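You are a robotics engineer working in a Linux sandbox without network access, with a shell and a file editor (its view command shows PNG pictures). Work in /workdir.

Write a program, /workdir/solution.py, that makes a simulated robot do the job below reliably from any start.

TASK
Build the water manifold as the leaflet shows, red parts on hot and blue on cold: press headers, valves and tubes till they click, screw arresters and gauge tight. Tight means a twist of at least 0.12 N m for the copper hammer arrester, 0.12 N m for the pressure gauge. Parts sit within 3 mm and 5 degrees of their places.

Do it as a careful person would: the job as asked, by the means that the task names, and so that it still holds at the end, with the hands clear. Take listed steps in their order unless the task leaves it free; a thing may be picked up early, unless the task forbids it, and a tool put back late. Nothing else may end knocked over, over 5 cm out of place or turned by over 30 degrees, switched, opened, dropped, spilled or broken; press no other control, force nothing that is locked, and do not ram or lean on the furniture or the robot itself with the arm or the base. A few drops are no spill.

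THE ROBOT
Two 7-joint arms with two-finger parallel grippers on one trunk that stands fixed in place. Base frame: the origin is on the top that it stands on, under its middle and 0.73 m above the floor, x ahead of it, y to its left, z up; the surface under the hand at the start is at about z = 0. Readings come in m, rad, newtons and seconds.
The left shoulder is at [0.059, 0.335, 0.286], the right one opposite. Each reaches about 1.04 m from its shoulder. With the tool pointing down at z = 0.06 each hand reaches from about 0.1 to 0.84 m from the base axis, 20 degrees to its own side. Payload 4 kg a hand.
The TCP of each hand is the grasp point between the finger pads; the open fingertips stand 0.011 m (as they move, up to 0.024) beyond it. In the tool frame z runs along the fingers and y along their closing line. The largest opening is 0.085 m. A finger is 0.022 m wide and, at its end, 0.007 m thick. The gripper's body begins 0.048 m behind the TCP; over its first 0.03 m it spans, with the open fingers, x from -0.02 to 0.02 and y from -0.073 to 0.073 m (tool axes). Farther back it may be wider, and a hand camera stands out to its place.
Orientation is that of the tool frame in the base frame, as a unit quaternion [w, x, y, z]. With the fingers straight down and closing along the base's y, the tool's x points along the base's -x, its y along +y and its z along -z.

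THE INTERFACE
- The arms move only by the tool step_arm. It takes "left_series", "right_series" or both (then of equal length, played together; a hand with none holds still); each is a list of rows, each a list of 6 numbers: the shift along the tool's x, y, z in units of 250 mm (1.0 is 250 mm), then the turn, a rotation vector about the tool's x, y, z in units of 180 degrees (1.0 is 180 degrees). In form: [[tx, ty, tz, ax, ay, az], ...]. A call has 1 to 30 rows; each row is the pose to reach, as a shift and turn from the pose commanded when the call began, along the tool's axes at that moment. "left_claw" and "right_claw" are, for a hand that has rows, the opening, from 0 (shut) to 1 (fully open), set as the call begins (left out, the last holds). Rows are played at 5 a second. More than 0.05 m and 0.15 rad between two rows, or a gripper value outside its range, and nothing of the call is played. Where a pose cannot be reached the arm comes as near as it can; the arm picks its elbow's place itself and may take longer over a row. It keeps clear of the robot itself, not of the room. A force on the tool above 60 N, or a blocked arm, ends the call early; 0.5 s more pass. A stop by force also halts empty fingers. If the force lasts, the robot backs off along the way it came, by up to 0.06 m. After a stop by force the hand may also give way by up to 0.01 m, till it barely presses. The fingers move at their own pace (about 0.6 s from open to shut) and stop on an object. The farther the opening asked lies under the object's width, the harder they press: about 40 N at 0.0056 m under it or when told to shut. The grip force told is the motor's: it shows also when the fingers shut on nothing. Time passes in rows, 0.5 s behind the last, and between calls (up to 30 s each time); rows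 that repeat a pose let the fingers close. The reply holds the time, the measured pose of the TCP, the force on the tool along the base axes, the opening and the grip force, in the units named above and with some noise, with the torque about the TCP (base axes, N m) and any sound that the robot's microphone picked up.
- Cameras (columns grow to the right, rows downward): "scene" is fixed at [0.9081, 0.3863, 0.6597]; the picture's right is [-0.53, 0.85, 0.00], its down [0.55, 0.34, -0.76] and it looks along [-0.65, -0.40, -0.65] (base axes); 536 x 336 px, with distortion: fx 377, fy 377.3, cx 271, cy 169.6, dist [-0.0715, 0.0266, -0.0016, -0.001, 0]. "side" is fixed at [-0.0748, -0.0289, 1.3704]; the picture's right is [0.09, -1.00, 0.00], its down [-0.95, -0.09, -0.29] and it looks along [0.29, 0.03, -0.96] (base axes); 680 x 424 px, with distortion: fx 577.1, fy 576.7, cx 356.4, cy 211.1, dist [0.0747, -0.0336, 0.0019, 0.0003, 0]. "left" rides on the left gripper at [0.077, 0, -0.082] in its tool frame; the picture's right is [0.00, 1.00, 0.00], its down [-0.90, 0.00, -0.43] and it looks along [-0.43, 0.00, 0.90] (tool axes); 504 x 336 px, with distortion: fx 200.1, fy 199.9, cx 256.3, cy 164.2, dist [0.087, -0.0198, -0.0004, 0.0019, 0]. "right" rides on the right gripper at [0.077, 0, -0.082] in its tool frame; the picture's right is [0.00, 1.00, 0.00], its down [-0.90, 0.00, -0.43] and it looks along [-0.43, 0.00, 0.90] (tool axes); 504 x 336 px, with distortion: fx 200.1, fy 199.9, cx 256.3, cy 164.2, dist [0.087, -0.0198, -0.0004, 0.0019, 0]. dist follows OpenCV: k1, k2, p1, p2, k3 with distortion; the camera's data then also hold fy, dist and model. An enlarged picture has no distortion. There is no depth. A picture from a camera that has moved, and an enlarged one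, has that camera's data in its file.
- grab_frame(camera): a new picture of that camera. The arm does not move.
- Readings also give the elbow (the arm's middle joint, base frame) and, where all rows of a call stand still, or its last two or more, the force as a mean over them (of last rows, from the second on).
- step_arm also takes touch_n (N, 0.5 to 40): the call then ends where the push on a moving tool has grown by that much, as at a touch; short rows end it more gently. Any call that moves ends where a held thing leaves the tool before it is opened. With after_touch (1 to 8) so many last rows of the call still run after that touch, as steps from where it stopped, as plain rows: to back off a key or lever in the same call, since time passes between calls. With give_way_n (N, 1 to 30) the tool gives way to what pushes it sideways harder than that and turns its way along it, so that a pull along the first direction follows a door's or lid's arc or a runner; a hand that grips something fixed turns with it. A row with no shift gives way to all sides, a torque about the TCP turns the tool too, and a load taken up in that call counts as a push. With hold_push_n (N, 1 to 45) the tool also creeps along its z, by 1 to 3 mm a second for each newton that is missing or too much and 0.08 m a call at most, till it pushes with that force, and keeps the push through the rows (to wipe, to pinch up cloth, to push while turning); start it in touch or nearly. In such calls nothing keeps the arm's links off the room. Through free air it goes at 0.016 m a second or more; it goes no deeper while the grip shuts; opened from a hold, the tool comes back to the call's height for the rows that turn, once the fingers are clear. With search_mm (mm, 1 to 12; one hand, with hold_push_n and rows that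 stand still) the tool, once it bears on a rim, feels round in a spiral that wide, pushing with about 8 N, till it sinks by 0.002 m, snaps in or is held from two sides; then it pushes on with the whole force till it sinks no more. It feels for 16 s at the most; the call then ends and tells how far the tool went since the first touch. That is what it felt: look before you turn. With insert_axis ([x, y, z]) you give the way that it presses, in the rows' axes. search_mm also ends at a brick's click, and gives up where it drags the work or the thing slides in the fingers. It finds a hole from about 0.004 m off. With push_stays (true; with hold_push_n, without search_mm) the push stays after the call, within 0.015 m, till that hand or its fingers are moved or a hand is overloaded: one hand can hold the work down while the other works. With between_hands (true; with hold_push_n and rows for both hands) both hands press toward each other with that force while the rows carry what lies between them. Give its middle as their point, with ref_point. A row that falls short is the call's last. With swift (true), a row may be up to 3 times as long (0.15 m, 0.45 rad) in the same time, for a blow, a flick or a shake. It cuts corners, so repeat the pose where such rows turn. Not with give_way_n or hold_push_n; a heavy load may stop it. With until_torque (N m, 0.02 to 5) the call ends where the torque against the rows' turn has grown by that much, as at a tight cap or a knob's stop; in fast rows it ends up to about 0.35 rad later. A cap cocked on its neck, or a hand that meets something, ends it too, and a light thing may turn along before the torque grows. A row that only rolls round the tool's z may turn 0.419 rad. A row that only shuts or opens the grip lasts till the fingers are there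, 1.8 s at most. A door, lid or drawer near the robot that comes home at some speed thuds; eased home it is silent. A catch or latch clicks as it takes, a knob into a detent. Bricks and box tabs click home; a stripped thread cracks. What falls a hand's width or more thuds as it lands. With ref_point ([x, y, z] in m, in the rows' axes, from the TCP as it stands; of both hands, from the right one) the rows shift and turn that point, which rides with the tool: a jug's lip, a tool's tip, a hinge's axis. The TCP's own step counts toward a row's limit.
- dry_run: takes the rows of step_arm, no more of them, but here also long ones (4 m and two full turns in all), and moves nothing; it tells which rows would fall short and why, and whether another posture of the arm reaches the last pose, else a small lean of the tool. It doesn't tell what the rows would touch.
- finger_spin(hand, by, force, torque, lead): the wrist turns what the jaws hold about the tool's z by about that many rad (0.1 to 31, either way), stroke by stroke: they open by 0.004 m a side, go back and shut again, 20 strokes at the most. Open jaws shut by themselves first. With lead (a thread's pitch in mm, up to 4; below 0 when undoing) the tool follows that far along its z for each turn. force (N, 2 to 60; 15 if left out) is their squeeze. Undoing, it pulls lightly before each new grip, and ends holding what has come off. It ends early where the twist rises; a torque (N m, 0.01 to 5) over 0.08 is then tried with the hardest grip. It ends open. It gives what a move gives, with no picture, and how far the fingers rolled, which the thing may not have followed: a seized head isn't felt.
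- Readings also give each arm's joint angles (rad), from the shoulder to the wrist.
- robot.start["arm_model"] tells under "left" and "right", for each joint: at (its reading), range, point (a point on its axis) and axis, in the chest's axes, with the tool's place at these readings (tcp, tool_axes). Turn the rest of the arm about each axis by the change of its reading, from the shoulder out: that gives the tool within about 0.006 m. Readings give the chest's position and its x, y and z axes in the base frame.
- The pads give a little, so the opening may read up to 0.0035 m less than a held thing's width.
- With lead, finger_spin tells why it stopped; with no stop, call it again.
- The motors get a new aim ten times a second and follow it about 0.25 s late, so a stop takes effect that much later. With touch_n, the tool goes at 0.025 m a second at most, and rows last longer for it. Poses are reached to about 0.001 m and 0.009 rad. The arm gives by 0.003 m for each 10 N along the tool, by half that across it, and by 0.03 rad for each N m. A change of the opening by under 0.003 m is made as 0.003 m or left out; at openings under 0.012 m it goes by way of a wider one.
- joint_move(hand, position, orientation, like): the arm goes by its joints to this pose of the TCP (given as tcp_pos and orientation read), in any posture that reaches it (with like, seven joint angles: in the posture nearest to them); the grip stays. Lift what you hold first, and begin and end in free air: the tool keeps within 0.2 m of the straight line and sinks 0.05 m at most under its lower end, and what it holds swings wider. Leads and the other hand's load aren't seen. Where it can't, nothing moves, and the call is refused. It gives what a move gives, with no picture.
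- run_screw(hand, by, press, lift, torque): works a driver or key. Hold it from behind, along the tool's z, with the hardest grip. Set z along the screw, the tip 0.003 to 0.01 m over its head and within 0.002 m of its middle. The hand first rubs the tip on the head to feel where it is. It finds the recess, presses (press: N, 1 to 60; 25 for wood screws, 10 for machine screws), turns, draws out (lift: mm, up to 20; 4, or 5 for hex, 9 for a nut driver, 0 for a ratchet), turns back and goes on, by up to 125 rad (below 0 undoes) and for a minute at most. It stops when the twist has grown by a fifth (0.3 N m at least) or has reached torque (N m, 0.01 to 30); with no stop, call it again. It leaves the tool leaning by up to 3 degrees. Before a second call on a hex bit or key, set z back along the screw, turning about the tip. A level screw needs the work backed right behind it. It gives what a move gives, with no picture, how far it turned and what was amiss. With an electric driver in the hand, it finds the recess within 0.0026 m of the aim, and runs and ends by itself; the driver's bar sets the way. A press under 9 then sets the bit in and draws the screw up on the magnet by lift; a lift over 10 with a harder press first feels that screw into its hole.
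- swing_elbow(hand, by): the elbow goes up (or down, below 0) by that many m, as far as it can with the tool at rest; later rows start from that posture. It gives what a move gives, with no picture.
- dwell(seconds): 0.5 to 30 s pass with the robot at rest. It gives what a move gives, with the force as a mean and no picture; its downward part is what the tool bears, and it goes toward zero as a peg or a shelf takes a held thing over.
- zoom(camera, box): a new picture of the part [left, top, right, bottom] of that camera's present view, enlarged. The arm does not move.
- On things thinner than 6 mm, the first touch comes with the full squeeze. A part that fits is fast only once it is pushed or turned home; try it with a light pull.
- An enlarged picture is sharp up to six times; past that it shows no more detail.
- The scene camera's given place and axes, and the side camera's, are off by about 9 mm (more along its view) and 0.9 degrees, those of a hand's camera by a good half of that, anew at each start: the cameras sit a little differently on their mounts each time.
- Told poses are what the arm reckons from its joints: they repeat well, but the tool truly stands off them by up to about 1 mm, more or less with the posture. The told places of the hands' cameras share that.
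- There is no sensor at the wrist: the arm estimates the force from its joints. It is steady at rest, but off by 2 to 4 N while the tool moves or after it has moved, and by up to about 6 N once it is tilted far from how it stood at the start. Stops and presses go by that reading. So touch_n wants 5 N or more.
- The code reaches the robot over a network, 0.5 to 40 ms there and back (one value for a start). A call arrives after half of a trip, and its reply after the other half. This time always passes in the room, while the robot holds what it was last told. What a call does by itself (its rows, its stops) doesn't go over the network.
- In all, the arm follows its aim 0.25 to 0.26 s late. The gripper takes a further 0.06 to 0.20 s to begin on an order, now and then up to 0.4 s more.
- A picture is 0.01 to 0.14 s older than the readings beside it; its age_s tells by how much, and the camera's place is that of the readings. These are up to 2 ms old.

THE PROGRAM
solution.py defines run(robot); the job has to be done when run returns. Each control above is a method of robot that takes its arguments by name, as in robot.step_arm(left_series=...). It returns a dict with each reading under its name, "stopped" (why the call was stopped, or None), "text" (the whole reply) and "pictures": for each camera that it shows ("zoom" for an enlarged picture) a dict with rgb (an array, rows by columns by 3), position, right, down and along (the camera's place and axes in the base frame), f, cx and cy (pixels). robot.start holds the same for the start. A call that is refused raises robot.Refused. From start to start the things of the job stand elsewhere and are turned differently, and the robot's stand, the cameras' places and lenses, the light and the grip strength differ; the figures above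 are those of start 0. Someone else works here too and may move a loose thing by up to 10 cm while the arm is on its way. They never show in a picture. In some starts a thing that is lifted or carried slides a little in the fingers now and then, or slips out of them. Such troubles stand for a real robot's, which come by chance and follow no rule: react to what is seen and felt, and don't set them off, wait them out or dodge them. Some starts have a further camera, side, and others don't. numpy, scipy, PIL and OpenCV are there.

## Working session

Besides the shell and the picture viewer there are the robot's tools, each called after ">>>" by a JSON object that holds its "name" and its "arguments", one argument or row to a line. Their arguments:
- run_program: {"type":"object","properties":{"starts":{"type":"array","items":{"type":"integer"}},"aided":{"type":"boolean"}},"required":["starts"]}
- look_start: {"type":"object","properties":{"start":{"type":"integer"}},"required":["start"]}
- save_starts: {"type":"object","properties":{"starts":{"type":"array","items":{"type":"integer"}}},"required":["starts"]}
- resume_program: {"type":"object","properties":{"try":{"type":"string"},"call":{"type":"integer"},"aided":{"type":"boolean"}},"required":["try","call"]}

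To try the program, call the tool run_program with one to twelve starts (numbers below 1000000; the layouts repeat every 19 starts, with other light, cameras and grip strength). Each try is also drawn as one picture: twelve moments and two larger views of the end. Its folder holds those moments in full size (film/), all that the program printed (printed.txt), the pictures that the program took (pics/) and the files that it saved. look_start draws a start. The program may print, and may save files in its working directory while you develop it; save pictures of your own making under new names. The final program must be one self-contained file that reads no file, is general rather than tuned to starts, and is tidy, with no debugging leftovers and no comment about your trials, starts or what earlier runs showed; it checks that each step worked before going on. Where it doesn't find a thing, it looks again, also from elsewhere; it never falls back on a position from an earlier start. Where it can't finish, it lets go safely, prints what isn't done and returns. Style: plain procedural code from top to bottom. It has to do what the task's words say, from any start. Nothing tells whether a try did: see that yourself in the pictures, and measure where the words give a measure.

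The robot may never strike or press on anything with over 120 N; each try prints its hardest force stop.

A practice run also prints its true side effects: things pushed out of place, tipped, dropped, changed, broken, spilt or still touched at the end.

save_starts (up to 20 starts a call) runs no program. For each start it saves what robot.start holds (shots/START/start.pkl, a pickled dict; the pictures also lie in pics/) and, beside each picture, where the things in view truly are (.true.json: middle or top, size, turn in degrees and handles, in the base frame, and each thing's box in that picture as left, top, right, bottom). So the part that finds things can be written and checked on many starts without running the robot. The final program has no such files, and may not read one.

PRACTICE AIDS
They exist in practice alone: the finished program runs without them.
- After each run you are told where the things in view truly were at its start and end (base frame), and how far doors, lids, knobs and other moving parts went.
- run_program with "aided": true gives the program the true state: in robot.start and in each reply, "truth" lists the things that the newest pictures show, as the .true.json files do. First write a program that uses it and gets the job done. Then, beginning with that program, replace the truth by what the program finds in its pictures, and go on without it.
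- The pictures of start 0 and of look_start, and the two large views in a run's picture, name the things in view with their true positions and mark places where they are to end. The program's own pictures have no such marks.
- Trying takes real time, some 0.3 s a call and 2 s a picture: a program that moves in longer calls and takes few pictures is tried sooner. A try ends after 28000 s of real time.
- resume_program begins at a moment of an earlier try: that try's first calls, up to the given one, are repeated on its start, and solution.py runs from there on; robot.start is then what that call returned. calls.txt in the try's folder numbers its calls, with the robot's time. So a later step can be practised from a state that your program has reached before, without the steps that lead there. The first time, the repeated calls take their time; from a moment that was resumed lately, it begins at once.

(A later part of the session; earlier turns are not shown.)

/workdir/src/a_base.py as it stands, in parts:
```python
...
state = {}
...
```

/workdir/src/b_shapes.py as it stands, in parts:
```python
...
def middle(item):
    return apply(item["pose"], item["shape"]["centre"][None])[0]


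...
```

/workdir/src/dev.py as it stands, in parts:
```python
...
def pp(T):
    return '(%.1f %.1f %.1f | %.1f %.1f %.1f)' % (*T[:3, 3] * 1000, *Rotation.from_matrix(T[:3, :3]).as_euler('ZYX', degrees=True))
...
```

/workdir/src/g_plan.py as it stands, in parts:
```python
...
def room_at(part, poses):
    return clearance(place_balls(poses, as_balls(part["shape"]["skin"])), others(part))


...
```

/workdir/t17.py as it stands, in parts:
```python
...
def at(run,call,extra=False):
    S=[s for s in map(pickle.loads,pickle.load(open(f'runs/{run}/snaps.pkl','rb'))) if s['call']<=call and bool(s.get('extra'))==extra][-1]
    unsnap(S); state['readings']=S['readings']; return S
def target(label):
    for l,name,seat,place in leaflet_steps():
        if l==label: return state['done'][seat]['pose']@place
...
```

```bash
cd /workdir && cat t17.py t16.py t4.py mk.py sub.py src/dev.py
```

```text
exec(open('/workdir/vis.py').read())
def at(run,call,extra=False):
    S=[s for s in map(pickle.loads,pickle.load(open(f'runs/{run}/snaps.pkl','rb'))) if s['call']<=call and bool(s.get('extra'))==extra][-1]
    unsnap(S); state['readings']=S['readings']; return S
def target(label):
    for l,name,seat,place in leaflet_steps():
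        if l==label: return state['done'][seat]['pose']@place
if __name__=='__main__':
    at('029_start5069',353); tg=target('red valve 1')
    part=[t for t in state['things'] if t.get('loose') and t['name']=='red valve' and upright(t)][0]
    for hand in HANDS:
        for width,(holds,_,extras) in by_width(top_grasps(part,np.eye(4))):
            c=pose_costs(hand,tg@holds,width,others(part))[0]
            print(hand,width,c.round(1),extras, postures(hand,tg@holds)[1].min(1).round(1))
exec(open('/workdir/vis.py').read())
def P(x,y,z,a,b,c):
    T=shift(x*MM,y*MM,z*MM); T[:3,:3]=Rotation.from_euler('ZYX',[a,b,c],degrees=True).as_matrix(); return T
st=[thing('stand',np.eye(4))]
if __name__=='__main__':
  for T,w in ((P(155.4,356.7,76.9,70.9,40,-179.9),.052),(P(152.6,349.7,76.9,70.9,40,-179.9),.052),(P(152.6,349.7,26.9,70.9,40,-179.9),.052),(P(154.9,357.3,73.1,-108.4,-40,-179.9),.052),(P(144.3,301.8,31.3,-118.2,32.7,155.9),0),(P(139.1,277.6,25.4,-96.4,50,180),.052)):
    for w_ in (w,0.085):
        B=place_balls(T[None],gripper_balls(w_))[0]; B2=B+[0,0,0.1,0]
        g=norm(B[:,:2]-[0.06,0.33],axis=1)-B[:,3]-0.049; k=g.argmin()
        print(w_,round(g.min()*1000,1),gripper_balls(w_)[k]*1000,B[k]*1000)
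exec(open('/workdir/vis.py').read())
exec(open('/workdir/tmp/world.py').read())
def code(m): return 'NONE' if m['cost']>100 else '%s%.0f%s'%(m['hand'][0].upper(),m['cost'],{'place':'','push':'P','table':'>' if m['goal'][2,2]>0.9 else '~'}[m['aim']])
def carry_out(part,m,seat):
    line.append(part['name'][0]+part['kind'][0]+code(m)); part['pose']=m['goal']; state['hand']=m['hand']; part['loose']=m['aim']!='place'
snap=lambda *a:0
if __name__=='__main__':
  for s in map(int,sys.argv[1:]):
    world(s); state.pop('hand',None); line=[]; t0=time.time(); done={'board':state['board']}
    make_room(leaflet_steps()); line.append('|')
    for label,name,seat,place in leaflet_steps():
        try: done[label]=mount(name,done[seat],place)
        except Trouble as e:
            line.append('FAIL(%s)'%label*any(t.get('loose') and t['name']==name for t in state['things'])); done[label]=thing(name,done[seat]['pose']@place); state['things'].append(done[label])
    print(s,' '.join(line),'%.0fs'%(time.time()-t0),flush=True)
"""mk.py [final | run call | exp/file.py] : build solution.py"""
import glob,sys,pickle
src=''.join(open(f).read() for f in sorted(glob.glob('/workdir/src/[a-h]_*.py')))
args=sys.argv[1:]
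if args==['final']:
    src=''.join(l for l in src.splitlines(True) if not l.rstrip().endswith('#dev'))
else:
    src+=open('/workdir/src/dev.py').read()+''.join(open(f).read() for f in args if f.endswith('.py'))
    args=[a for a in args if not a.endswith('.py')]
    if args:
        S=[s for s in map(pickle.loads,pickle.load(open(f'/workdir/runs/{args[0]}/snaps.pkl','rb'))) if s['call']<=int(args[1]) and not s.get('extra')][-1]
        P=pickle.load(open('/workdir/shots/0/start.pkl','rb'))['pictures']
        S['lens']={h:dict(P[h],rgb=P[h]['rgb'][:,:,:0]) for h in ('left','right')}
        src+='RESUME = %r\n'%pickle.dumps(S); print('resume at call',S['call'])
compile(src,'solution.py','exec'); open('/workdir/solution.py','w').write(src); print(len(src.splitlines()),'lines')
def sub(f,a,b,n=1):
    f='/workdir/src/'+f; s=open(f).read(); assert a in s,(f,a); open(f,'w').write(s.replace(a,b) if n==0 else s.replace(a,b,n))
def between(f,a,b,new):
    f='/workdir/src/'+f; s=open(f).read(); i=s.index(a); j=s.index(b,i+1) if b else len(s); open(f,'w').write(s[:i]+new+s[j:])


import pickle, sys, time, warnings
warnings.filterwarnings('ignore', 'Gimbal')
np.set_printoptions(precision=3, suppress=True, linewidth=200)
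LOG = []
VERBOSE = False
PICS = []
def log(*a):
    LOG.append('%4d ' % len(TRACE) + '%6.1f ' % state.get('readings', {}).get('clock', 0) + ' '.join(('%.3f' % x if isinstance(x, (float, np.floating)) else str(x)) for x in a))
def pp(T):
    return '(%.1f %.1f %.1f | %.1f %.1f %.1f)' % (*T[:3, 3] * 1000, *Rotation.from_matrix(T[:3, :3]).as_euler('ZYX', degrees=True))
def keep(hand, shot):
    PICS.append(dict(hand=hand, tool=tool(hand), f=shot['f'], cx=shot['cx'], cy=shot['cy'], width=float(reading(hand, 'gripper_width')), tag='', mount=state['mount'][hand].copy(), clock=state['readings']['clock'],
                     known=[(t['name'], t['pose'].copy(), t.get('hold')) for t in state['things'] if 'name' in t and not t.get('lost')], rgb=shot['rgb']))
TRACE = []
def trace(control, a, r):
    h = a.get('hand') or a.get('camera') or ('left' if 'left_series' in a else 'right')
    if control == 'zoom':
        TRACE.append('%4d zoom pic %d' % (len(TRACE) + 1, len(PICS))); return
    opts = {k: (round(v, 3) if isinstance(v, float) else v) for k, v in a.items() if not isinstance(v, list) and k != 'hand'}
    extra = [l for l in r['text'].split('\n') if not l.startswith(('left_', 'right_', 'chest', 'clock', 'left joints', 'right joints', 'stops so far', 'stopped', 'truth'))]
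    TRACE.append('%4d %6.1f %s %s %s %s F%s w%.1f %s %s' % (len(TRACE) + 1, r['clock'], control[:6], h[0], opts or '', pp(tool(h)), r[h + '_contact_force'], r[h + '_gripper_width'] * 1000, (r['stopped'] or '')[:110], ' '.join(extra)[:250]))
def dump():
    open('log.txt', 'w').write('\n'.join(LOG) + '\n')
    open('trace.txt', 'w').write('\n'.join(TRACE) + '\n')
    pickle.dump(PICS, open('pics.pkl', 'wb'))
    pickle.dump(SNAPS, open('snaps.pkl', 'wb'))
SNAPS = []
TRUTH = {}
def error(item):
    """nearest true thing of that kind in the newest truth"""
    T = [t for t in state['readings'].get('truth') or [] if item['kind'] in t['name']]
    if not T: return ''
    c = corners(item); m = (apply(item['pose'], item['shape']['centre'][None]))[0]
    t = min(T, key=lambda t: norm(np.array(t['centre']) - m))
    return 'E[%.1f %.1f %.1f y%.0f t%.0f z%s]' % (*(m - t['centre']) * 1000, t['yaw'], t['tilt'], [round(v * 1000) for v in t['foot_top_z']])
RESUME = None
def snap(extra=None):
    for t in state['things']:
        if 'name' in t and t['shape'] is SHAPES['rack']: t['name'] = 'rack'
    slim = [{k: v for k, v in t.items() if k != 'shape'} for t in state['things']]
    idx = {id(t): i for i, t in enumerate(state['things'])}
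    SNAPS.append(pickle.dumps(dict(call=len(TRACE), things=slim, done={k: idx[id(v)] for k, v in state['done'].items()}, mount=state['mount'], aim=state['aim'], hand=state.get('hand'), extra=extra,
        readings={k: v for k, v in state['readings'].items() if k.startswith(('left_', 'right_', 'clock'))})))
def unsnap(S):
    state['things'] = [dict(t, shape=SHAPES[t['name']]) for t in S['things']]
    state['done'] = {k: state['things'][i] for k, i in S['done'].items()}; state['board'] = state['things'][1]
    state.update(mount=S['mount'], aim=S['aim'])
    if S['hand']: state['hand'] = S['hand']
def restore(stage):
    if RESUME:
        S = pickle.loads(RESUME)
        if stage == 0: state['robot'].start['pictures'].update(S['lens']); return
        done = state['done']; unsnap(S); done.update(state['done']); state['done'] = done; TRACE.extend([''] * S['call'])
def resume_build(done):
    for label, name, seat, place in leaflet_steps():
        if label not in done: done[label] = mount(name, done[seat], place)
```

```bash
cd /workdir && tail -25 runs/029_start5033/log.txt | cut -c1-220 && cat > t18.py <<'EOF'
exec(open('/workdir/t17.py').read().split("if __name__")[0])
S=at('029_start5033',10000); print(S['call'], list(state['done']))
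for t in state['things']:
    if t.get('loose'): print(t['name'], pp(t['pose']), middle(t)*1000, t.get('lost'), t.get('perched'), t.get('detours'), room_at(t,t['pose'][None]))
print(pp(state['board']['pose']))
EOF
python t18.py
```

```text
 632 1617.1 grip red tube 15.600 
 639 1629.3 hold [0.86 0.76 0.31] (0.0 -0.0 -0.0 | 0.0 -0.0 0.0) 
 639 1629.3 seat red valve 0.845 (0.9 1.0 0.0 | -0.0 0.0 -0.0) 
 641 1630.2 line up [0.76 0.84] [-0.066  0.233] [ 0.375 -0.083]
 643 1632.8 touch red tube (-0.4 0.4 1.6 | -0.2 -0.3 0.1)
 644 1634.7 pressed 30 snap (242.2 -0.6 167.1 | 90.0 -0.2 180.0) [-1.5 -4.2 28.2]
 647 1638.5 fastened red tube True 
 647 1638.5 move red tube place left 1.472 (300.0 342.0 78.6 | 150.4 0.0 180.0) -> (242.2 54.8 94.0 | 90.1 0.0 -0.0)
 652 1656.0 measure red tube 0.866 0.663 (-0.5 0.4 -0.0 | 6.8 -0.0 0.0) 
 655 1660.9 grip red tube 15.600 
 657 1668.9 TROUBLE the left arm was stopped on its way: stopped (left hand): the held thing left the tool; the commanded pose is now the measured one
 668 1685.2 found red tube 0.432 (130.7 280.5 81.3 | -74.6 31.2 -175.6) [  0.9    0.69 104.  ]
 668 1685.2 sightings [(np.float64(0.43), True, '')]
 677 1693.3 found red tube 0.909 (73.8 261.7 8.0 | -120.6 90.0 -171.4) [  0.97   0.94 654.  ]
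 677 1693.3 sightings [(np.float64(0.91), False, '')]
 677 1693.3 found again red tube False (73.8 261.7 8.0 | -120.6 90.0 -171.4) 
 677 1693.3 move red tube place left 0.234 (360.0 342.5 78.6 | 90.4 -0.0 180.0) -> (242.2 54.8 94.0 | 150.1 0.0 -0.0)
 680 1701.5 measure red tube 0.939 0.569 (-0.4 0.5 -0.0 | -2.9 0.0 0.0) 
 683 1706.5 grip red tube 15.600 
 689 1721.0 hold [0.86 0.8  0.65] (-0.0 0.0 0.0 | 0.0 0.0 -0.0) 
 689 1721.0 seat red valve 0.956 (0.2 1.0 0.0 | 0.0 0.0 -0.0) 
 691 1722.0 line up [0.85 0.92] [0.083 0.009] [-0.058  0.034]
 693 1724.6 touch red tube (0.1 -0.1 1.6 | 0.0 -0.1 -0.1)
 694 1726.5 pressed 30 snap (242.6 54.3 166.7 | 60.1 -0.1 -179.9) [-2.5  6.7 28.7]
 697 1730.5 fastened red tube True 
697 ['board', 'blue header', 'red header', 'gauge', 'cold arrester', 'hot arrester', 'blue valve 1', 'blue valve 2', 'blue valve 3', 'red valve 1', 'red valve 2', 'red valve 3', 'blue tube 1', 'blue tube 2', 'blue tube 3', 'red tube 1', 'red tube 2']
red tube (73.8 261.7 8.0 | -120.6 90.0 -171.4) [102.303 296.579   7.955] False False ['plan_mounting'] [-0.003]
(285.4 26.2 -0.0 | 0.1 -0.0 -0.0)
```

```bash
cd /workdir && ls runs/029_start5033 runs/029_start5033/film; cat show.py; cat src/f_find.py | sed -n 1,140p
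```

```text
runs/029_start5033:
calls.txt
film
film.png
log.txt
pics
pics.pkl
printed.txt
snaps.pkl
solution.py
trace.txt

runs/029_start5033/film:
00_0s.png
01_29s.png
02_107s.png
03_147s.png
04_289s.png
05_362s.png
06_556s.png
07_740s.png
08_1027s.png
09_1266s.png
10_1643s.png
11_1740s.png
"""show.py run call[r|c] .. : pictures taken at those calls with overlays of believed poses"""
exec(open('/workdir/vis.py').read())
def picmap(run): return {int(l.split()[0]):int(l.split()[-1]) for l in open(f'runs/{run}/trace.txt') if 'zoom pic' in l}
def known(l): return [dict(thing(n,T if h is None else l['tool']@inv(h)),**({} if h is None else dict(hold=h))) for n,T,h in l['known']]
def getpic(run,c,cache={}):
    if run not in cache: cache.clear(); cache[run]=pickle.load(open(f'runs/{run}/pics.pkl','rb')),picmap(run)
    L,M=cache[run]; l=L[M[max(k for k in M if k<=c)]]; state['mount']={h:l['mount'] for h in HANDS}; state['things']=known(l)
    return prepare(l['hand'],l['tool'],l['width'],l)
if __name__=='__main__':
  ims=[]
  for a in sys.argv[1:]:
    if '_' in a: run=a; continue
    p=getpic(run,int(a.rstrip('rc')))
    ims.append(draw(p,[] if a[-1] in 'rc' else [t for t in state['things'] if t['name'] not in('stand','leaflet','neighbours')],a[-1]=='c'))
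  tile(ims,'tmp/o.png',2 if len(ims)<5 else 3,1.0 if len(ims)<5 else 0.85)


# ---------------------------------------------------------------- finding things

def resting(name, *turns):
    """A thing turned from upright and set down with its middle over the origin."""
    pose = np.linalg.multi_dot([turn(t) for t in turns] + [np.eye(4), np.eye(4)])
    centre = apply(pose, SHAPES[name]["centre"][None] * [0, 0, 1])[0]
    return shift(-centre[0], -centre[1], -apply(pose, SHAPES[name]["corners"])[:, 2].min()) @ pose


def rests(name):
    """The ways in which a thing may rest, upright first."""
    lie = Y * 90 * DEG
    others = {"header": [[lie], [-lie]], "valve": [[X * -17 * DEG, lie, Z * 90 * DEG]], "arrester": [[lie]], "tube": [[lie]],
              "gauge": [[lie], [2 * lie]]}
    return [resting(name, *turns) for turns in [[]] + others.get(name.split()[-1], [])]


ROUND = ("gauge", "arrester", "tube")
END_OVER_END = {"valve": shift(z=0.06) @ turn(X * np.pi), "tube": shift(z=0.09) @ turn(X * np.pi)}
# The points by which each thing is first spotted, and their colours (None: the thing's own red or blue).
MARKS = {"board": [((-43, 107, 25), "red")], "rack": [((0, 0, 80), None)], "header": [((0, 0, 42), "copper")],
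         "gauge": [((0, 0, 48), "white"), ((0, 0, 8), "brass")], "valve": [((0, 0, 30), "brass"), ((21.5, 0, 30), None)],
         "arrester": [((0, 0, 55), "copper")], "tube": [((0, 0, 45), None)]}


def marks(name):
    own, kind = name.split()[0], name.split()[-1]
    return [(np.add(point, Y * PORTS[own][-2] if kind == "header" else 0) * MM, colour or own) for point, colour in MARKS[kind]]


def leeway(name, poses, things, thin=1):
    """How far a thing at each of the poses is from the table and the other things; below zero it overlaps them."""
    balls = place_balls(poses, as_balls(SHAPES[name]["skin"][::-thin]))
    return np.minimum(clearance(balls, things), balls[..., 2].min(1))


def marked(cells, colour, pictures, things, most):
    """Those of the cells in free space where the pictures agree best on the colour."""
    match, seen = np.zeros((2, len(cells)))
    for picture in pictures:
        strength, weight = evidence(picture, cells, colour)
        match, seen = match + strength * weight, seen + weight
    agreed = match / (seen + 0.3)
    keep = np.flatnonzero(agreed > 0.35)
    keep = keep[clearance(as_balls(cells[keep, None]), things) > 0.003]
    return cells[keep[np.argsort(-agreed[keep])[:most]]]


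def put_at(cells, turns, point):
    """The turns, each moved so that its point lies in each of the cells."""
    poses = np.tile(turns, (len(cells), 1, 1))
    poses[:, :3, 3] += (cells[:, None] - apply(turns, point[None])[:, 0]).reshape(-1, 3)
    return poses


def resting_poses(name, pictures, spots, things):
    """For each way of resting, the poses in which a thing has its mark over one of the spots."""
    (point, colour), poses = marks(name)[0], []
    for k, rest in enumerate(rests(name)):
        cells = marked(spots + apply(rest, point[None])[0, 2] * Z, colour, pictures, things, 1500)
        count = 1 if k == 0 and name.split()[-1] in ROUND else int(12 + 600 * SHAPES[name]["radius"])
        poses.append(put_at(cells, yaws(count) @ rest, point))
    return poses


def fallen_poses(name, pictures, spots, things):
    """For each of its marks, poses in which a thing may have come to lie anyhow, on or against other things."""
    cells = (spots[:, None] + np.arange(0.007, 0.09, 0.005)[:, None] * Z).reshape(-1, 3)
    count, rolls = (500, 1) if name.split()[-1] in ROUND else (200, 14)
    turns = (slants(count)[:, None] @ yaws(rolls)).reshape(-1, 4, 4)
    return [put_at(marked(cells, colour, pictures, things, 700 // (rolls + 2) * 2), turns, point) for point, colour in marks(name)]


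def lowness(name, poses):
    """How likely a fallen thing is to have stayed that high above the table or the board, from 0 to 1."""
    centres = apply(poses, SHAPES[name]["centre"][None])
    floor = np.where(clearance(as_balls(centres * [1, 1, 0] + 0.012 * Z), [state["board"]]) < 0.005, 0.0155, 0)
    least = min(apply(rest, SHAPES[name]["centre"][None])[0, 2] for rest in rests(name))
    return np.exp(-np.maximum(centres[:, 0, 2] - floor - least - 0.006, 0) / 0.08)


def search(name, poses, pictures, things, freedom, most):
    """The likeliest of the poses that rest on something and are clear of the known things, polished, the best first."""
    model = SHAPES[name]
    for thin, count in ((15, 20000), (3, 2000)):
        scores = np.concatenate([likeness(name, poses[i:i + 20000], pictures, thin) for i in range(0, len(poses), 20000)] + [[]])
        scores = scores * lowness(name, poses) if freedom is ANYHOW and len(poses) else scores
        poses = poses[np.argsort(-scores)[:min(count, (scores > 0.3).sum())]]
        gap = leeway(name, poses, things, thin // 3) if len(poses) else np.zeros(0)
        poses = poses[(gap > -0.005) & (gap < 0.003 + thin / 2000)]
    found = []
    while len(poses) and len(found) < most:
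        found.append(polish(name, poses[0], pictures, things, freedom))
        ends = apply(poses, model["centre"] + 0.6 * model["radius"] * (Z[None] if name.split()[-1] in ROUND else np.eye(3)))
        poses = poses[norm(ends - ends[0], axis=2).max(1) > 0.4 * min(model["radius"], 0.05)]
    return sorted(found, key=lambda pair: -pair[0])


def polish(name, pose, pictures, things, freedom):
    steps = np.diag(np.r_[1, 1, 1, np.full(3, 1 / SHAPES[name]["radius"])])[freedom > MM]
    steps = np.r_[np.zeros((1, 6)), steps, -steps]
    steps = np.unique((steps[:, None] + steps).reshape(-1, 6), axis=0)
    for size in (0.002, 0.002, 0.001, 0.0007):
        frame = shift(*apply(pose, SHAPES[name]["centre"][None])[0])
        trials = np.array([twist(frame, size * values) @ pose for values in steps])
        scores = likeness(name, trials, pictures) + 50 * np.minimum(leeway(name, trials, things, 2) + 0.0015, 0)
        pose = trials[scores.argmax()]
    return scores.max(), pose


def rate(name, candidates, pictures, freedom):
    """Things at the candidates' poses, each rated by both its colours and its outline, the best first."""
    rated = []
    for score, pose in candidates:
        if score > 0.4:
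            item = dict(thing(name, pose), perched=freedom is ANYHOW)
            fit([item], pictures, freedom, reaches=(5, 3, 2, 1))
            strength = np.concatenate([outline_strength(picture, item) for picture in pictures])
            score = likeness(name, item["pose"][None], pictures)[0]
            item["rating"] = score * strength.sum() / (len(strength) + 30) * (lowness(name, item["pose"][None])[0] if perched(item) else 1)
            item["dev"] = np.round([score, strength.sum() / (len(strength) + 30), len(strength)], 2)  #dev
            rated.append(item)
    return sorted(rated, key=lambda item: -item["rating"])


def detect(name, count, pictures, spots, least, freedom=ON_TABLE):
    """Up to so many new things of this name over the spots, rated at least that well."""
    things, found, candidates = others(None), [], []
    note_known(pictures, things)
    for poses in (resting_poses if freedom is ON_TABLE else fallen_poses)(name, pictures, spots, things):
        candidates += search(name, poses, pictures, things, freedom, 20 if freedom is ANYHOW else 2 * count + 4)
    for item in rate(name, candidates, pictures, freedom):
        gap = leeway(name, item["pose"][None], things + found)[0]
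        if VERBOSE: log("   cand", name, item["rating"], item["dev"], gap * 1000, pp(item["pose"]))  #dev
        if len(found) < count and item["rating"] > least and abs(gap) < 0.005:
            found.append(item)
            log("found", name, item["rating"], pp(item["pose"]), item["dev"])  #dev
    return found
```

View /workdir/runs/029_start5033/film/11_1740s.png

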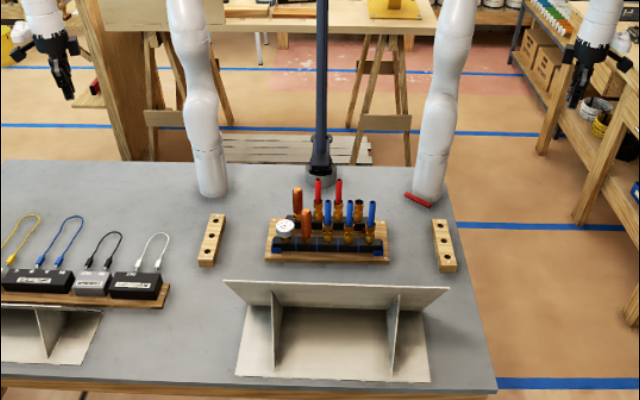

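```bash
cd /workdir && python show.py 029_start5033 670r 673r 675r 677r
```

```text
(no output)
```

View /workdir/tmp/o.png

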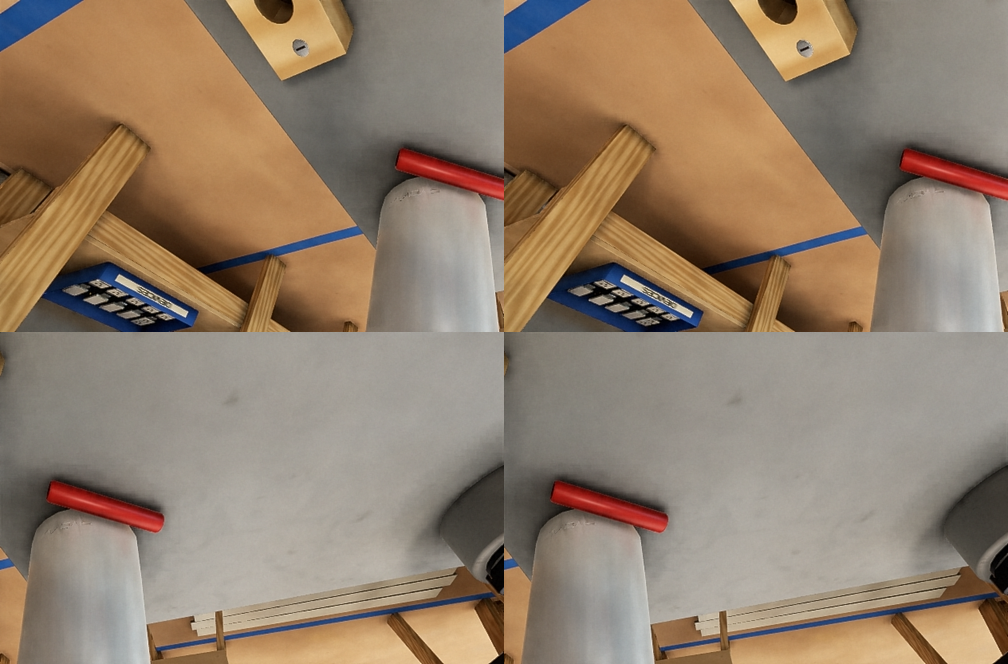

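```bash
cd /workdir && python t16.py; grep -n "out of reach" runs/02[4-9]*/trace.txt | cut -c1-330 | awk -F: '{c[$1]++; if (c[$1]<=3) print}' | head -30; cat >> t18.py <<'EOF'
part=[t for t in state['things'] if t.get('loose')][0]; tg=target('red tube 3')
for pl in (plan_standing,plan_shifting,plan_pushing,plan_fetching):
    part['detours']=[]; t0=time.time(); m=pl(part,tg); print(pl.__name__,m['cost'],m.get('hand'),m.get('way'),pp(m['grasp']) if 'grasp' in m else '',round(time.time()-t0,1))
EOF
python t18.py | tail -4
```

```text
0.052 8.4 [-11.    -39.     14.632   0.   ] [112.702 352.661  72.814   0.   ]
0.085 3.1 [-11.    -55.5     4.464   0.   ] [ 99.272 364.248  80.626   0.   ]
0.052 3.3 [-11.    -39.     14.632   0.   ] [109.902 345.661  72.814   0.   ]
0.085 -3.5 [-11.    -55.5     4.464   0.   ] [ 96.472 357.248  80.626   0.   ]
0.052 3.3 [-11.    -39.     14.632   0.   ] [109.902 345.661  22.814   0.   ]
0.085 -3.5 [-11.    -55.5     4.464   0.   ] [ 96.472 357.248  30.626   0.   ]
0.052 8.0 [11.    39.    14.632  0.   ] [112.276 352.64   68.909   0.   ]
0.085 2.5 [11.    55.5    4.464  0.   ] [ 98.66  364.039  76.677   0.   ]
0 7.6 [ -9.  59. -76.  14.] [103.903 274.759 114.816  14.   ]
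0.085 -15.6 [ -9.     65.5   -37.536  11.   ] [ 93.118 300.438  87.503  11.   ]
0.052 2.9 [-11.     39.     14.632   0.   ] [102.381 300.113  24.421   0.   ]
0.085 -5.3 [-11.     55.5     4.464   0.   ] [ 85.115 294.211  30.957   0.   ]
runs/028_start5012/trace.txt:449: 449 1331.5 step_a r  (235.0 397.1 128.7 | 87.9 -5.5 -179.9) F[1.6, -0.1, 1.1] w37.4  right hand out of reach, approached as far as the arm can: row 2 (row 2: joint 4 at its end (1 is at the shoulder); short by 0.01 m and 0.087 rad)
runs/028_start5012/trace.txt:450: 450 1332.8 step_a r {'touch_n': 8} (234.7 395.9 117.8 | 87.1 -4.7 179.6) F[0.8, -0.9, 0.9] w37.4  right hand out of reach, approached as far as the arm can: row 1 (row 1: joint 4 at its end (1 is at the shoulder); short by 0.01 m and 0.035 rad)
runs/028_start5012/trace.txt:451: 451 1340.6 step_a r {'hold_push_n': 12, 'search_mm': 4} (247.7 393.9 99.7 | 87.5 -3.0 173.2) F[0.9, -1.1, 2.6] w38.1 stopped in row 7 (right hand): it sank and bears again, or is held from two sides; the commanded pose is now t right hand out of reach, approached as far as the arm can: row 7 (ro
runs/029_start5088/trace.txt:240: 240  784.4 step_a l {'touch_n': 14} (155.3 356.5 76.9 | 70.9 40.0 -179.9) F[0.3, 0.0, 1.0] w52.4  left hand out of reach, approached as far as the arm can: row 2 (row 2: the arm would meet the robot's body; short by 0.011 m and 0.0 rad)
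runs/029_start5088/trace.txt:242: 242  785.3 step_a l  (155.4 356.7 76.9 | 70.9 40.0 -179.9) F[0.3, -0.1, 0.9] w52.4  left hand out of reach, approached as far as the arm can: row 1 (row 1: the arm would meet the robot's body; short by 0.01 m and 0.017 rad)
runs/029_start5088/trace.txt:243: 243  786.0 step_a l {'touch_n': 8} (155.4 356.7 76.9 | 70.9 40.0 -179.9) F[0.4, -0.2, 1.0] w52.4  left hand out of reach, approached as far as the arm can: row 1 (row 1: the arm would meet the robot's body; short by 0.025 m and 0.0 rad)
plan_standing inf None None  0.1
plan_shifting inf None None  0.7
plan_pushing inf None None  0.3
plan_fetching inf None None  0.1
```

```bash
cd /workdir && for f in runs/0{1[5-9],2[0-9]}_*/log.txt; do grep -H "found again.*tube" $f | sed 's/runs.//; s/.log.txt//' | cut -c1-130; done | awk '{print}' | head -70
```

```text
025_start5010: 605 1630.8 found again blue tube False (289.3 -36.5 0.1 | 9.7 -0.0 -0.0) E[0.3 0.5 0.1 y-85 t0 z[0, 90]]
025_start5014: 588 1545.9 found again blue tube False (434.4 -198.2 8.0 | 104.7 90.0 8.4) E[189.4 134.5 -43.0 y-90 t0 z[6, 96]]
029_start5026: 748 1851.8 found again red tube False (299.3 341.5 6.0 | -159.9 0.0 -0.0) 
029_start5033: 677 1693.3 found again red tube False (73.8 261.7 8.0 | -120.6 90.0 -171.4) 
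```

```bash
cd /workdir && ls runs | awk -F_ '{print $1}' | uniq -c | tail -14; for f in runs/0{1[5-9],2[0-9]}_*/printed.txt; do grep -H -i "Trying\|Stopped\|Not done" $f | sed 's/runs.//; s/.printed.txt//' | cut -c1-100; done | awk -F: '{c[$1]++} END{for(k in c) print k,c[k]}' | sort | tr '\n' ';'; echo; for f in runs/02[3-9]_*/log.txt; do grep -H "found again" $f | sed 's/runs.//; s/.log.txt//' | cut -c1-100; done
```

```text
      1 016
      6 017
      6 018
      6 019
      1 020
      1 021
      6 022
     11 023
     10 024
     12 025
     12 026
      1 027
      1 028
     12 029
015_start0 1;017_start0 1;017_start12 9;017_start2 1;017_start4 15;017_start6 4;017_start9 4;019_start2 26;019_start6 1;019_start9 1;022_start12 4;022_start13 4;022_start18 2;022_start6 1;022_start9 5;023_start14 2;023_start5 1;023_start7 2;023_start8 1;024_start5002 2;024_start5003 4;024_start5006 2;024_start5009 1;025_start5003 3;025_start5010 2;025_start5012 3;025_start5013 5;025_start5014 4;025_start5015 2;025_start5017 2;026_start5012 4;026_start5017 1;026_start5029 1;026_start5031 5;026_start5050 3;027_start5031 3;028_start5012 2;029_start5026 6;029_start5027 1;029_start5030 2;029_start5032 2;029_start5033 4;029_start5067 2;029_start5072 1;029_start5088 9;029_start5091 5;
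023_start11:  56  126.8 found again blue header False (489.9 52.8 0.0 | -2.5 0.0 -0.0) E[-0.1 -0.2 -
023_start14: 100  207.2 found again gauge True (559.7 -253.8 11.8 | 167.8 64.5 -1.9) E[0.4 1.0 2.1 y
023_start14: 131  271.7 found again gauge True (539.9 -326.8 10.6 | 23.7 64.4 6.8) E[0.7 1.3 -0.1 y7
023_start14: 217  644.1 found again arrester False (430.6 278.9 13.5 | -136.3 90.0 178.2) E[-0.5 -1.
023_start5: 258  819.2 found again blue valve False (429.4 126.2 12.7 | 27.3 17.0 90.0) E[0.5 0.3 -0
023_start7: 224  735.9 found again blue valve False (87.3 -84.4 12.6 | 114.2 17.0 90.0) E[0.2 0.3 -0
023_start8: 191  627.9 found again blue valve False (100.2 -146.2 12.6 | 34.3 17.0 90.0) E[1.1 0.4 -
025_start5003:  56  129.7 found again blue header False (463.6 159.6 -0.0 | 0.2 0.0 -0.0) E[0.6 -0.4
025_start5003: 130  271.9 found again gauge True (254.6 -145.9 46.3 | 129.8 52.7 -179.5) E[1.7 -0.7 
025_start5003: 353 1000.3 found again blue valve False (301.9 -169.2 12.6 | 89.1 17.0 90.0) E[0.0 0.
025_start5003: 493 1360.4 found again red valve False (353.2 327.0 12.6 | 33.5 17.0 90.0) E[0.8 0.3 
025_start5010: 480 1394.3 found again red valve False (449.6 415.7 12.7 | -147.5 17.0 -90.0) E[-0.3 
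025_start5010: 605 1630.8 found again blue tube False (289.3 -36.5 0.1 | 9.7 -0.0 -0.0) E[0.3 0.5 0.
025_start5012: 371 1134.3 found again red valve False (411.9 616.5 12.6 | -79.6 17.0 90.0) E[-0.5 0.
025_start5013: 108  217.5 found again gauge False (393.4 -265.8 24.0 | 35.9 90.0 -175.0) E[-1.2 -0.1
025_start5013: 289  896.9 found again blue valve False (59.5 -168.5 12.6 | 61.4 17.0 90.0) E[-0.3 -0
025_start5013: 399 1150.1 found again red valve False (151.6 -79.0 12.6 | -15.0 17.0 90.0) E[-0.4 -0
025_start5013: 536 1439.4 found again red valve False (273.9 332.8 12.6 | 111.2 17.0 -90.0) E[-0.3 0
025_start5013: 559 1516.1 found again red valve False (342.9 304.6 12.6 | -18.4 17.0 -90.0) E[0.0 0.
025_start5014: 243  768.9 found again blue valve False (433.0 94.9 -0.0 | 151.4 0.0 0.0) E[-0.5 -0.1
025_start5014: 284  838.4 found again blue valve True (214.1 -204.4 12.8 | 17.8 -70.0 88.2) E[-0.5 -
025_start5014: 588 1545.9 found again blue tube False (434.4 -198.2 8.0 | 104.7 90.0 8.4) E[189.4 13
025_start5015: 125  379.8 found again arrester False (299.4 185.9 13.5 | 18.8 90.0 21.2) E[-1.9 1.8 
025_start5016:  96  199.1 found again gauge False (340.9 -191.1 24.0 | 165.8 90.0 175.8) E[0.5 -1.2 
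026_start5017:  61  130.7 found again blue header False (479.7 -46.2 0.0 | -0.1 0.0 0.0) E[0.7 -0.2 
026_start5017: 420 1141.5 found again red valve False (308.2 240.7 12.6 | -135.3 17.0 90.0) E[-0.2 -
026_start5031: 155  486.6 found again arrester False (434.0 218.4 0.0 | -9.5 0.0 0.0) E[-0.0 -0.6 -0
026_start5050: 174  626.8 found again arrester False (416.5 588.6 13.5 | -122.5 90.0 138.9) E[1.0 -0
026_start5050: 353 1125.0 found again blue valve False (459.3 215.5 12.6 | -76.6 17.0 90.0) E[0.5 -1
026_start5050: 530 1480.7 found again red valve False (103.5 587.2 12.7 | 1.5 17.0 -90.0) E[0.7 0.3 
027_start5031: 257  870.9 found again blue valve False (434.0 553.3 -0.0 | -42.0 -0.0 -0.0) E[0.6 0.
027_start5031: 296  963.0 found again blue valve True (341.9 180.0 12.4 | 92.1 -70.5 89.7) E[-0.2 0.
027_start5031: 409 1216.4 found again blue valve False (463.6 217.3 12.7 | 39.5 17.0 90.0) E[0.3 -0.
028_start5012: 314 1035.0 found again blue valve False (392.3 486.0 12.6 | 118.7 17.0 90.0) E[-0.3 0
029_start5026:  58  127.8 found again blue header False (480.2 -31.3 0.0 | -2.2 0.0 0.0) 
029_start5026: 116  233.8 found again gauge False (226.8 -370.2 0.0 | -16.1 0.0 -0.0) 
029_start5026: 168  422.0 found again arrester False (322.5 226.0 13.4 | -68.2 90.0 -177.7) 
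029_start5026: 506 1369.6 found again red valve False (125.0 168.3 12.6 | 82.7 17.0 90.0) 
029_start5026: 529 1425.7 found again red valve False (154.7 230.1 12.6 | -61.7 17.0 90.0) 
029_start5026: 564 1509.6 found again red valve False (332.7 243.4 12.6 | 111.2 17.0 90.0) 
029_start5026: 748 1851.8 found again red tube False (299.3 341.5 6.0 | -159.9 0.0 -0.0) 
029_start5027: 210  733.9 found again blue valve True (193.0 19.8 13.7 | 40.3 -67.3 -89.9) 
029_start5030: 196  670.6 found again blue valve False (213.0 -199.7 -0.1 | -7.6 0.0 0.0) 
029_start5030: 221  710.5 found again blue valve False (200.0 -195.8 -0.1 | 9.7 0.0 0.0) 
029_start5032: 218  712.4 found again blue valve False (454.8 58.4 -0.0 | -148.6 0.0 0.0) 
029_start5032: 390 1099.2 found again red valve False (153.7 69.4 12.6 | -166.5 17.0 -90.0) 
029_start5033: 219  706.8 found again blue valve True (496.7 -116.6 12.2 | -1.0 -70.2 90.1) 
029_start5033: 677 1693.3 found again red tube False (73.8 261.7 8.0 | -120.6 90.0 -171.4) 
029_start5067:  81  179.8 found again red header False (395.5 148.3 15.3 | -142.4 -90.0 -41.5) 
029_start5067: 116  263.8 found again red header False (465.6 -38.7 0.0 | 82.2 -0.0 -0.0) 
029_start5067: 491 1425.3 found again red valve False (385.7 346.1 12.7 | 16.8 17.0 90.0) 
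029_start5072: 207  721.5 found again blue valve False (181.8 354.8 12.6 | -11.0 17.0 90.0) 
029_start5088: 119  260.4 found again red header False (3.2 594.2 -0.0 | -36.7 0.0 -0.0) 
029_start5088: 317  974.4 found again blue valve False (144.7 274.3 12.7 | 173.6 17.0 90.0) 
029_start5091: 276  859.0 found again blue valve False (237.1 -1.8 12.6 | -178.8 17.0 90.0) 
029_start5091: 299  906.6 found again blue valve False (328.0 52.9 12.7 | -28.7 17.0 90.0) 
029_start5091: 321  951.2 found again blue valve False (328.9 53.8 12.7 | -24.4 17.0 90.0) 
029_start5091: 445 1208.9 found again red valve False (83.6 569.7 12.6 | 50.5 17.0 90.0) 
029_start5091: 558 1468.6 found again red valve False (464.7 701.9 -0.0 | -20.9 0.0 -0.0) 
```

```bash
cd /workdir && awk '$1>=330 && $1<=395' runs/029_start5069/log.txt | cut -c1-170; awk '$1>=358 && $1<=385' runs/029_start5069/trace.txt | cut -c1-240
```

```text
 331 1148.6 grip red valve 37.900 
 335 1157.7 set down red valve -0.107
 337 1160.2 move red valve table left 4.468 (176.2 583.9 26.9 | 163.0 -40.0 -180.0) -> (435.3 225.8 -0.0 | -140.0 0.0 0.0)
 342 1171.8 measure red valve 0.939 0.958 (0.7 0.2 -0.2 | -0.0 -0.5 0.2) 
 345 1176.5 grip red valve 37.900 
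 351 1197.5 set down red valve 0.550
 353 1200.2 move red valve place right 3.608 (431.7 220.4 44.8 | 130.0 -8.0 180.0) -> (242.6 399.1 52.0 | 179.9 0.0 -0.0)
 361 1219.9 measure red valve 0.885 0.844 (-0.1 -1.2 -0.0 | 0.7 0.0 0.0) 
 364 1225.2 grip red valve 37.900 
 371 1243.4 hold [0.73 0.64 0.52] (-0.0 0.0 0.0 | -0.0 0.0 -0.0) 
 371 1243.4 handle 0 0.534 0.534
 371 1243.4 seat red header 0.953 (-0.9 -0.1 -0.0 | 0.0 -0.0 -0.0) 
 373 1246.5 touch red valve (0.2 -0.2 1.1 | 0.3 0.1 -0.0)
 374 1248.5 pressed 30 snap (234.9 399.2 96.3 | 90.3 -8.8 179.7) [ -3.9 -11.8  27. ]
 382 1259.9 fingertips 2.798
 383 1261.8 pressed 38 snap (241.1 397.5 132.8 | 89.9 -18.0 179.9) [-2.5 -5.9 28.1]
 386 1264.9 fastened red valve True 
 386 1264.9 move red valve table left 3.071 (94.7 586.5 25.4 | 160.0 -50.0 180.0) -> (106.3 586.7 0.0 | 20.0 0.0 0.0)
 393 1287.0 measure red valve 0.928 0.948 (-1.4 -0.4 1.0 | -0.0 -0.3 0.1) 
 358 1213.6 joint_ r  (564.8 -408.9 379.7 | 29.5 -7.4 -173.4) F[0.1, -1.3, -2.2] w51.9  
 359 1217.7 joint_ r  (431.4 219.8 242.0 | 129.7 -7.9 -179.8) F[0.4, 0.1, 0.1] w51.9  
 360 1219.9 step_a r  (431.5 220.3 102.1 | 129.7 -8.1 -179.9) F[0.9, -0.4, 1.1] w51.9  
 361 zoom pic 56
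 362 1220.8 step_a r  (431.0 221.7 102.0 | 130.6 -7.9 -179.9) F[0.3, -0.5, -0.5] w51.9  
 363 1223.5 step_a r {'touch_n': 8} (431.1 221.1 44.5 | 130.5 -7.9 -179.9) F[0.1, 0.8, -1.4] w51.9  
 364 1225.2 step_a r {'right_claw': 0.0} (431.1 221.0 44.7 | 130.5 -7.9 -179.8) F[0.0, 0.8, -1.3] w37.9  
 365 1226.3 step_a r  (431.0 221.1 79.7 | 130.6 -7.9 -179.8) F[-0.5, 0.0, -2.1] w37.9  
 366 1232.1 joint_ r  (431.1 221.4 75.3 | 130.6 -7.9 -179.9) F[0.0, -0.6, -1.9] w37.9  
 367 1234.6 joint_ r  (545.9 82.2 341.1 | 85.6 -7.5 -179.5) F[0.3, -0.3, -2.0] w37.9  
 368 1237.9 joint_ r  (91.2 568.0 110.5 | 160.4 -42.9 152.9) F[-1.4, -0.1, -2.8] w37.9  
 369 1242.4 joint_ r  (236.9 397.4 150.0 | 90.1 -8.0 179.9) F[-0.5, 0.0, -1.6] w37.9  
 370 1243.4 joint_ r  (236.1 396.8 135.4 | 90.2 -8.0 179.9) F[1.0, 0.0, -2.4] w37.9  
 371 zoom pic 57
 372 1244.7 step_a r  (235.1 397.2 121.2 | 90.2 -8.0 179.9) F[-0.6, -2.0, -2.4] w37.9  
 373 1246.5 step_a r {'touch_n': 8} (235.2 397.2 97.8 | 90.2 -8.0 179.9) F[0.7, -1.1, 0.4] w37.9 stopped in row 2 (right hand): the force on the tool changed by as much as was asked; the commanded pose now l 
 374 1248.5 step_a r {'hold_push_n': 30} (234.9 399.2 96.3 | 90.3 -8.8 179.7) F[-3.9, -11.8, 27.0] w37.9  
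 375 1249.2 step_a r  (234.9 399.3 96.5 | 90.2 -8.9 179.7) F[-2.0, -5.1, 16.4] w37.9  
 376 1251.0 step_a r {'right_claw': 0.611} (234.7 399.1 96.8 | 90.2 -8.9 179.7) F[0.5, -0.3, -1.0] w51.7  
 377 1252.5 step_a r  (236.3 397.6 138.7 | 89.8 -8.1 179.9) F[0.1, -0.5, -2.0] w51.7  
 378 1253.4 step_a r  (235.4 398.0 153.1 | 89.8 -8.0 179.9) F[0.1, -0.3, -1.5] w51.7  
 379 1254.8 step_a r {'right_claw': 0.0} (235.5 398.1 153.2 | 89.8 -8.0 179.9) F[0.2, -0.4, -1.1] w0.0  
 380 1256.9 joint_ r  (241.5 392.2 156.0 | 89.6 -15.8 -179.9) F[-0.5, -0.4, -2.2] w0.0  
 381 1258.7 step_a r {'touch_n': 8} (242.0 392.7 138.6 | 89.6 -16.1 -179.9) F[0.1, -1.1, -0.1] w0.0 stopped in row 1 (right hand): the force on the tool changed by as much as was asked; the commanded pose now l 
 382 1259.9 step_a r {'touch_n': 8} (241.4 392.3 138.4 | 90.1 -16.4 179.9) F[0.7, -0.6, 1.6] w0.0 stopped in row 1 (right hand): the force on the tool changed by as much as was asked; the commanded pose now l 
 383 1261.8 step_a r {'hold_push_n': 38} (241.1 397.5 132.8 | 89.9 -18.0 179.9) F[-2.5, -5.9, 28.1] w0.0  heard: snap
 384 1262.5 step_a r  (241.1 397.5 133.0 | 89.9 -17.7 179.9) F[-1.8, -2.3, 19.0] w0.0  
 385 1263.7 step_a r  (241.3 396.4 134.2 | 89.7 -16.5 180.0) F[1.3, 9.5, -8.3] w0.0  
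```

```bash
cd /workdir && for f in runs/02[569]_*/log.txt; do awk -v f=$f '/ move /{m=$4" "$5} /pressed/{p=$0} /fingertips/{print f, m, $4}' $f; done | awk '{print $1,$2,$3,$4}' | sed 's/runs.//; s/.log.txt//' | awk '{k=$2" "$3; c[k]++; if($3!="header") print} END{for(k in c) print k,c[k]}'; for f in runs/029_*/log.txt; do awk '/ move /{m=$4" "$5} /touch /{t=$0} /pressed/{ if (m ~ /header/) print m, $4, $6,$7,$8,$13,$14,$15,$16}' $f; done | head -30; awk '/move red valve place/{c++} c==1' runs/029_start5088/log.txt | head -12 | cut -c1-160
```

```text
025_start5010 blue valve 0.645
025_start5010 red valve 0.553
025_start5011 blue valve 0.547
025_start5011 blue valve 0.750
025_start5011 red valve 0.863
025_start5011 red valve 0.766
025_start5012 blue valve 0.546
025_start5012 red valve -0.659
025_start5013 red valve 0.567
025_start5014 blue valve 0.553
025_start5016 blue valve 0.847
025_start5016 red valve 0.659
025_start5016 red tube 1.347
025_start5018 blue valve 0.744
025_start5018 blue valve 0.939
025_start5018 red valve 0.662
025_start5018 red tube 0.862
025_start5022 blue valve 0.648
025_start5022 red valve 0.561
026_start5012 blue valve 0.652
026_start5015 blue valve 0.148
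026_start5024 blue valve 0.846
026_start5024 blue valve 0.748
026_start5024 red valve 0.754
026_start5024 red valve 0.756
026_start5024 red valve 0.557
026_start5028 blue valve 0.776
026_start5028 blue tube 0.576
026_start5029 red valve 0.736
026_start5034 blue valve 0.845
026_start5050 blue valve -0.880
026_start5050 red valve 3.704
026_start5053 red valve 0.655
029_start5026 blue valve 0.450
029_start5026 blue valve 0.954
029_start5026 red valve 0.659
029_start5030 blue valve 0.842
029_start5030 red tube 0.747
029_start5032 blue valve 0.652
029_start5032 red valve 0.750
029_start5032 red valve 0.553
029_start5033 blue valve -0.958
029_start5033 red valve 1.059
029_start5033 red valve 1.060
029_start5033 red valve 0.860
029_start5033 blue tube 0.842
029_start5035 red valve 0.863
029_start5067 blue valve 0.845
029_start5069 red valve 2.798
029_start5069 red valve 1.041
029_start5072 red valve 0.762
029_start5088 red valve 3.890
029_start5091 blue valve -0.644
blue valve 23
red header 10
blue tube 2
blue header 8
red valve 25
red tube 3
blue header 30 (328.2 26.5 55.9 [-3.3 -7.7 28.3] 
red header 30 (242.6 27.6 61.6 [-3.3 -7.5 29.7] 
blue header 30 (327.9 26.7 56.0 [-5.6 -4.8 26.8] 
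red header 30 (241.8 26.5 56.1 [-1.5 -5.1 28.1] 
blue header 30 (328.3 27.0 55.8 [-3.6 8.3 27.9] 
red header 30 (242.5 15.1 61.9 [-3.1 7.6 28.4] 
blue header 30 (328.4 126.5 56.3 [-3.8 5.2 30.7] 
blue header 38 (328.1 127.0 93.0 [-6.9 3.9 38. ]
red header 30 (242.0 127.3 55.5 [ 0.2 6.5 28.7]
blue header 30 (328.0 27.0 55.7 [-4.9 -3.9 28.1] 
red header 30 (242.1 27.2 55.5 [-3.4 -3.2 30.2] 
blue header 30 (328.2 26.4 61.6 [-2.7 4.7 27.7] 
red header 30 (242.6 26.9 57.3 [-0.3 5.6 27.4] 
red header 38 (242.2 26.4 72.0 [-2.7 6.5 39.9] 
blue header 30 (328.2 239.4 55.5 [-5.8 3.1 27.7] 
red header 30 (241.7 225.5 55.9 [ -2.8 -12.7 29.3]
blue header 30 (328.1 227.2 55.6 [-6. 1.9 25.5] 
red header 30 (241.9 227.2 55.9 [ -3.3 -10.8 29.5]
blue header 30 (328.6 426.8 55.7 [-3.4 0.6 25.3] 
red header 30 (242.6 453.6 55.9 [-3.5 0.2 26.6] 
blue header 30 (328.4 427.6 56.0 [-3.1 0.4 27.2] 
red header 30 (242.4 442.9 62.1 [ 1.5 -2.2 27.1]
red header 38 (243.6 429.5 73.2 [-3.2 -3.8 37.5] 
blue header 30 (329.2 426.6 56.0 [-2.3 -2.1 25.2] 
blue header 38 (327.5 426.6 93.6 [-7.2 -4.2 36.4] 
red header 30 (242.3 430.9 55.3 [ 1.3 -1.8 28.7]
blue header 30 (327.7 425.7 56.0 [-5. -0.9 29. ]
red header 30 (242.1 442.6 62.1 [-3.2 0.2 27.7] 
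red header 38 (243.5 429.6 72.9 [-3.8 -3.6 37.8] 
 480 1357.8 move red valve place right 3.638 (431.3 221.3 44.8 | 130.0 -8.0 180.0) -> (241.6 400.4 52.0 | 180.0 -0.0 0.0)
 488 1377.4 measure red valve 0.897 0.858 (-0.2 -0.4 -0.0 | 1.1 0.0 0.0) 
 491 1382.6 grip red valve 37.900 
 494 1394.2 refused right [ 1.1    0.531  0.151  0.576 -0.597  0.364  1.032] [ 1.436  1.246  0.977  0.301 -0.97   1.59   0.38 ] it found no way there; nothing m
 499 1404.7 hold [0.87 0.75 0.61] (-0.0 -0.0 -0.0 | 0.0 0.0 0.0) 
 499 1404.7 handle 0 0.501 0.501
 499 1404.7 seat red header 0.922 (0.2 -0.8 0.0 | 0.0 0.0 -0.0) 
 501 1408.0 touch red valve (0.1 -0.1 1.3 | -0.2 -0.1 -0.0)
 502 1409.9 pressed 30 snap (235.1 399.7 97.6 | 89.8 -8.9 179.8) [ -4.3 -10.5  26.5]
 510 1421.2 fingertips 3.890
 511 1423.1 pressed 38 snap (242.2 393.7 137.8 | 90.0 -16.7 179.8) [ -6.6 -15.8  36.5]
 514 1425.8 fastened red valve True 
```

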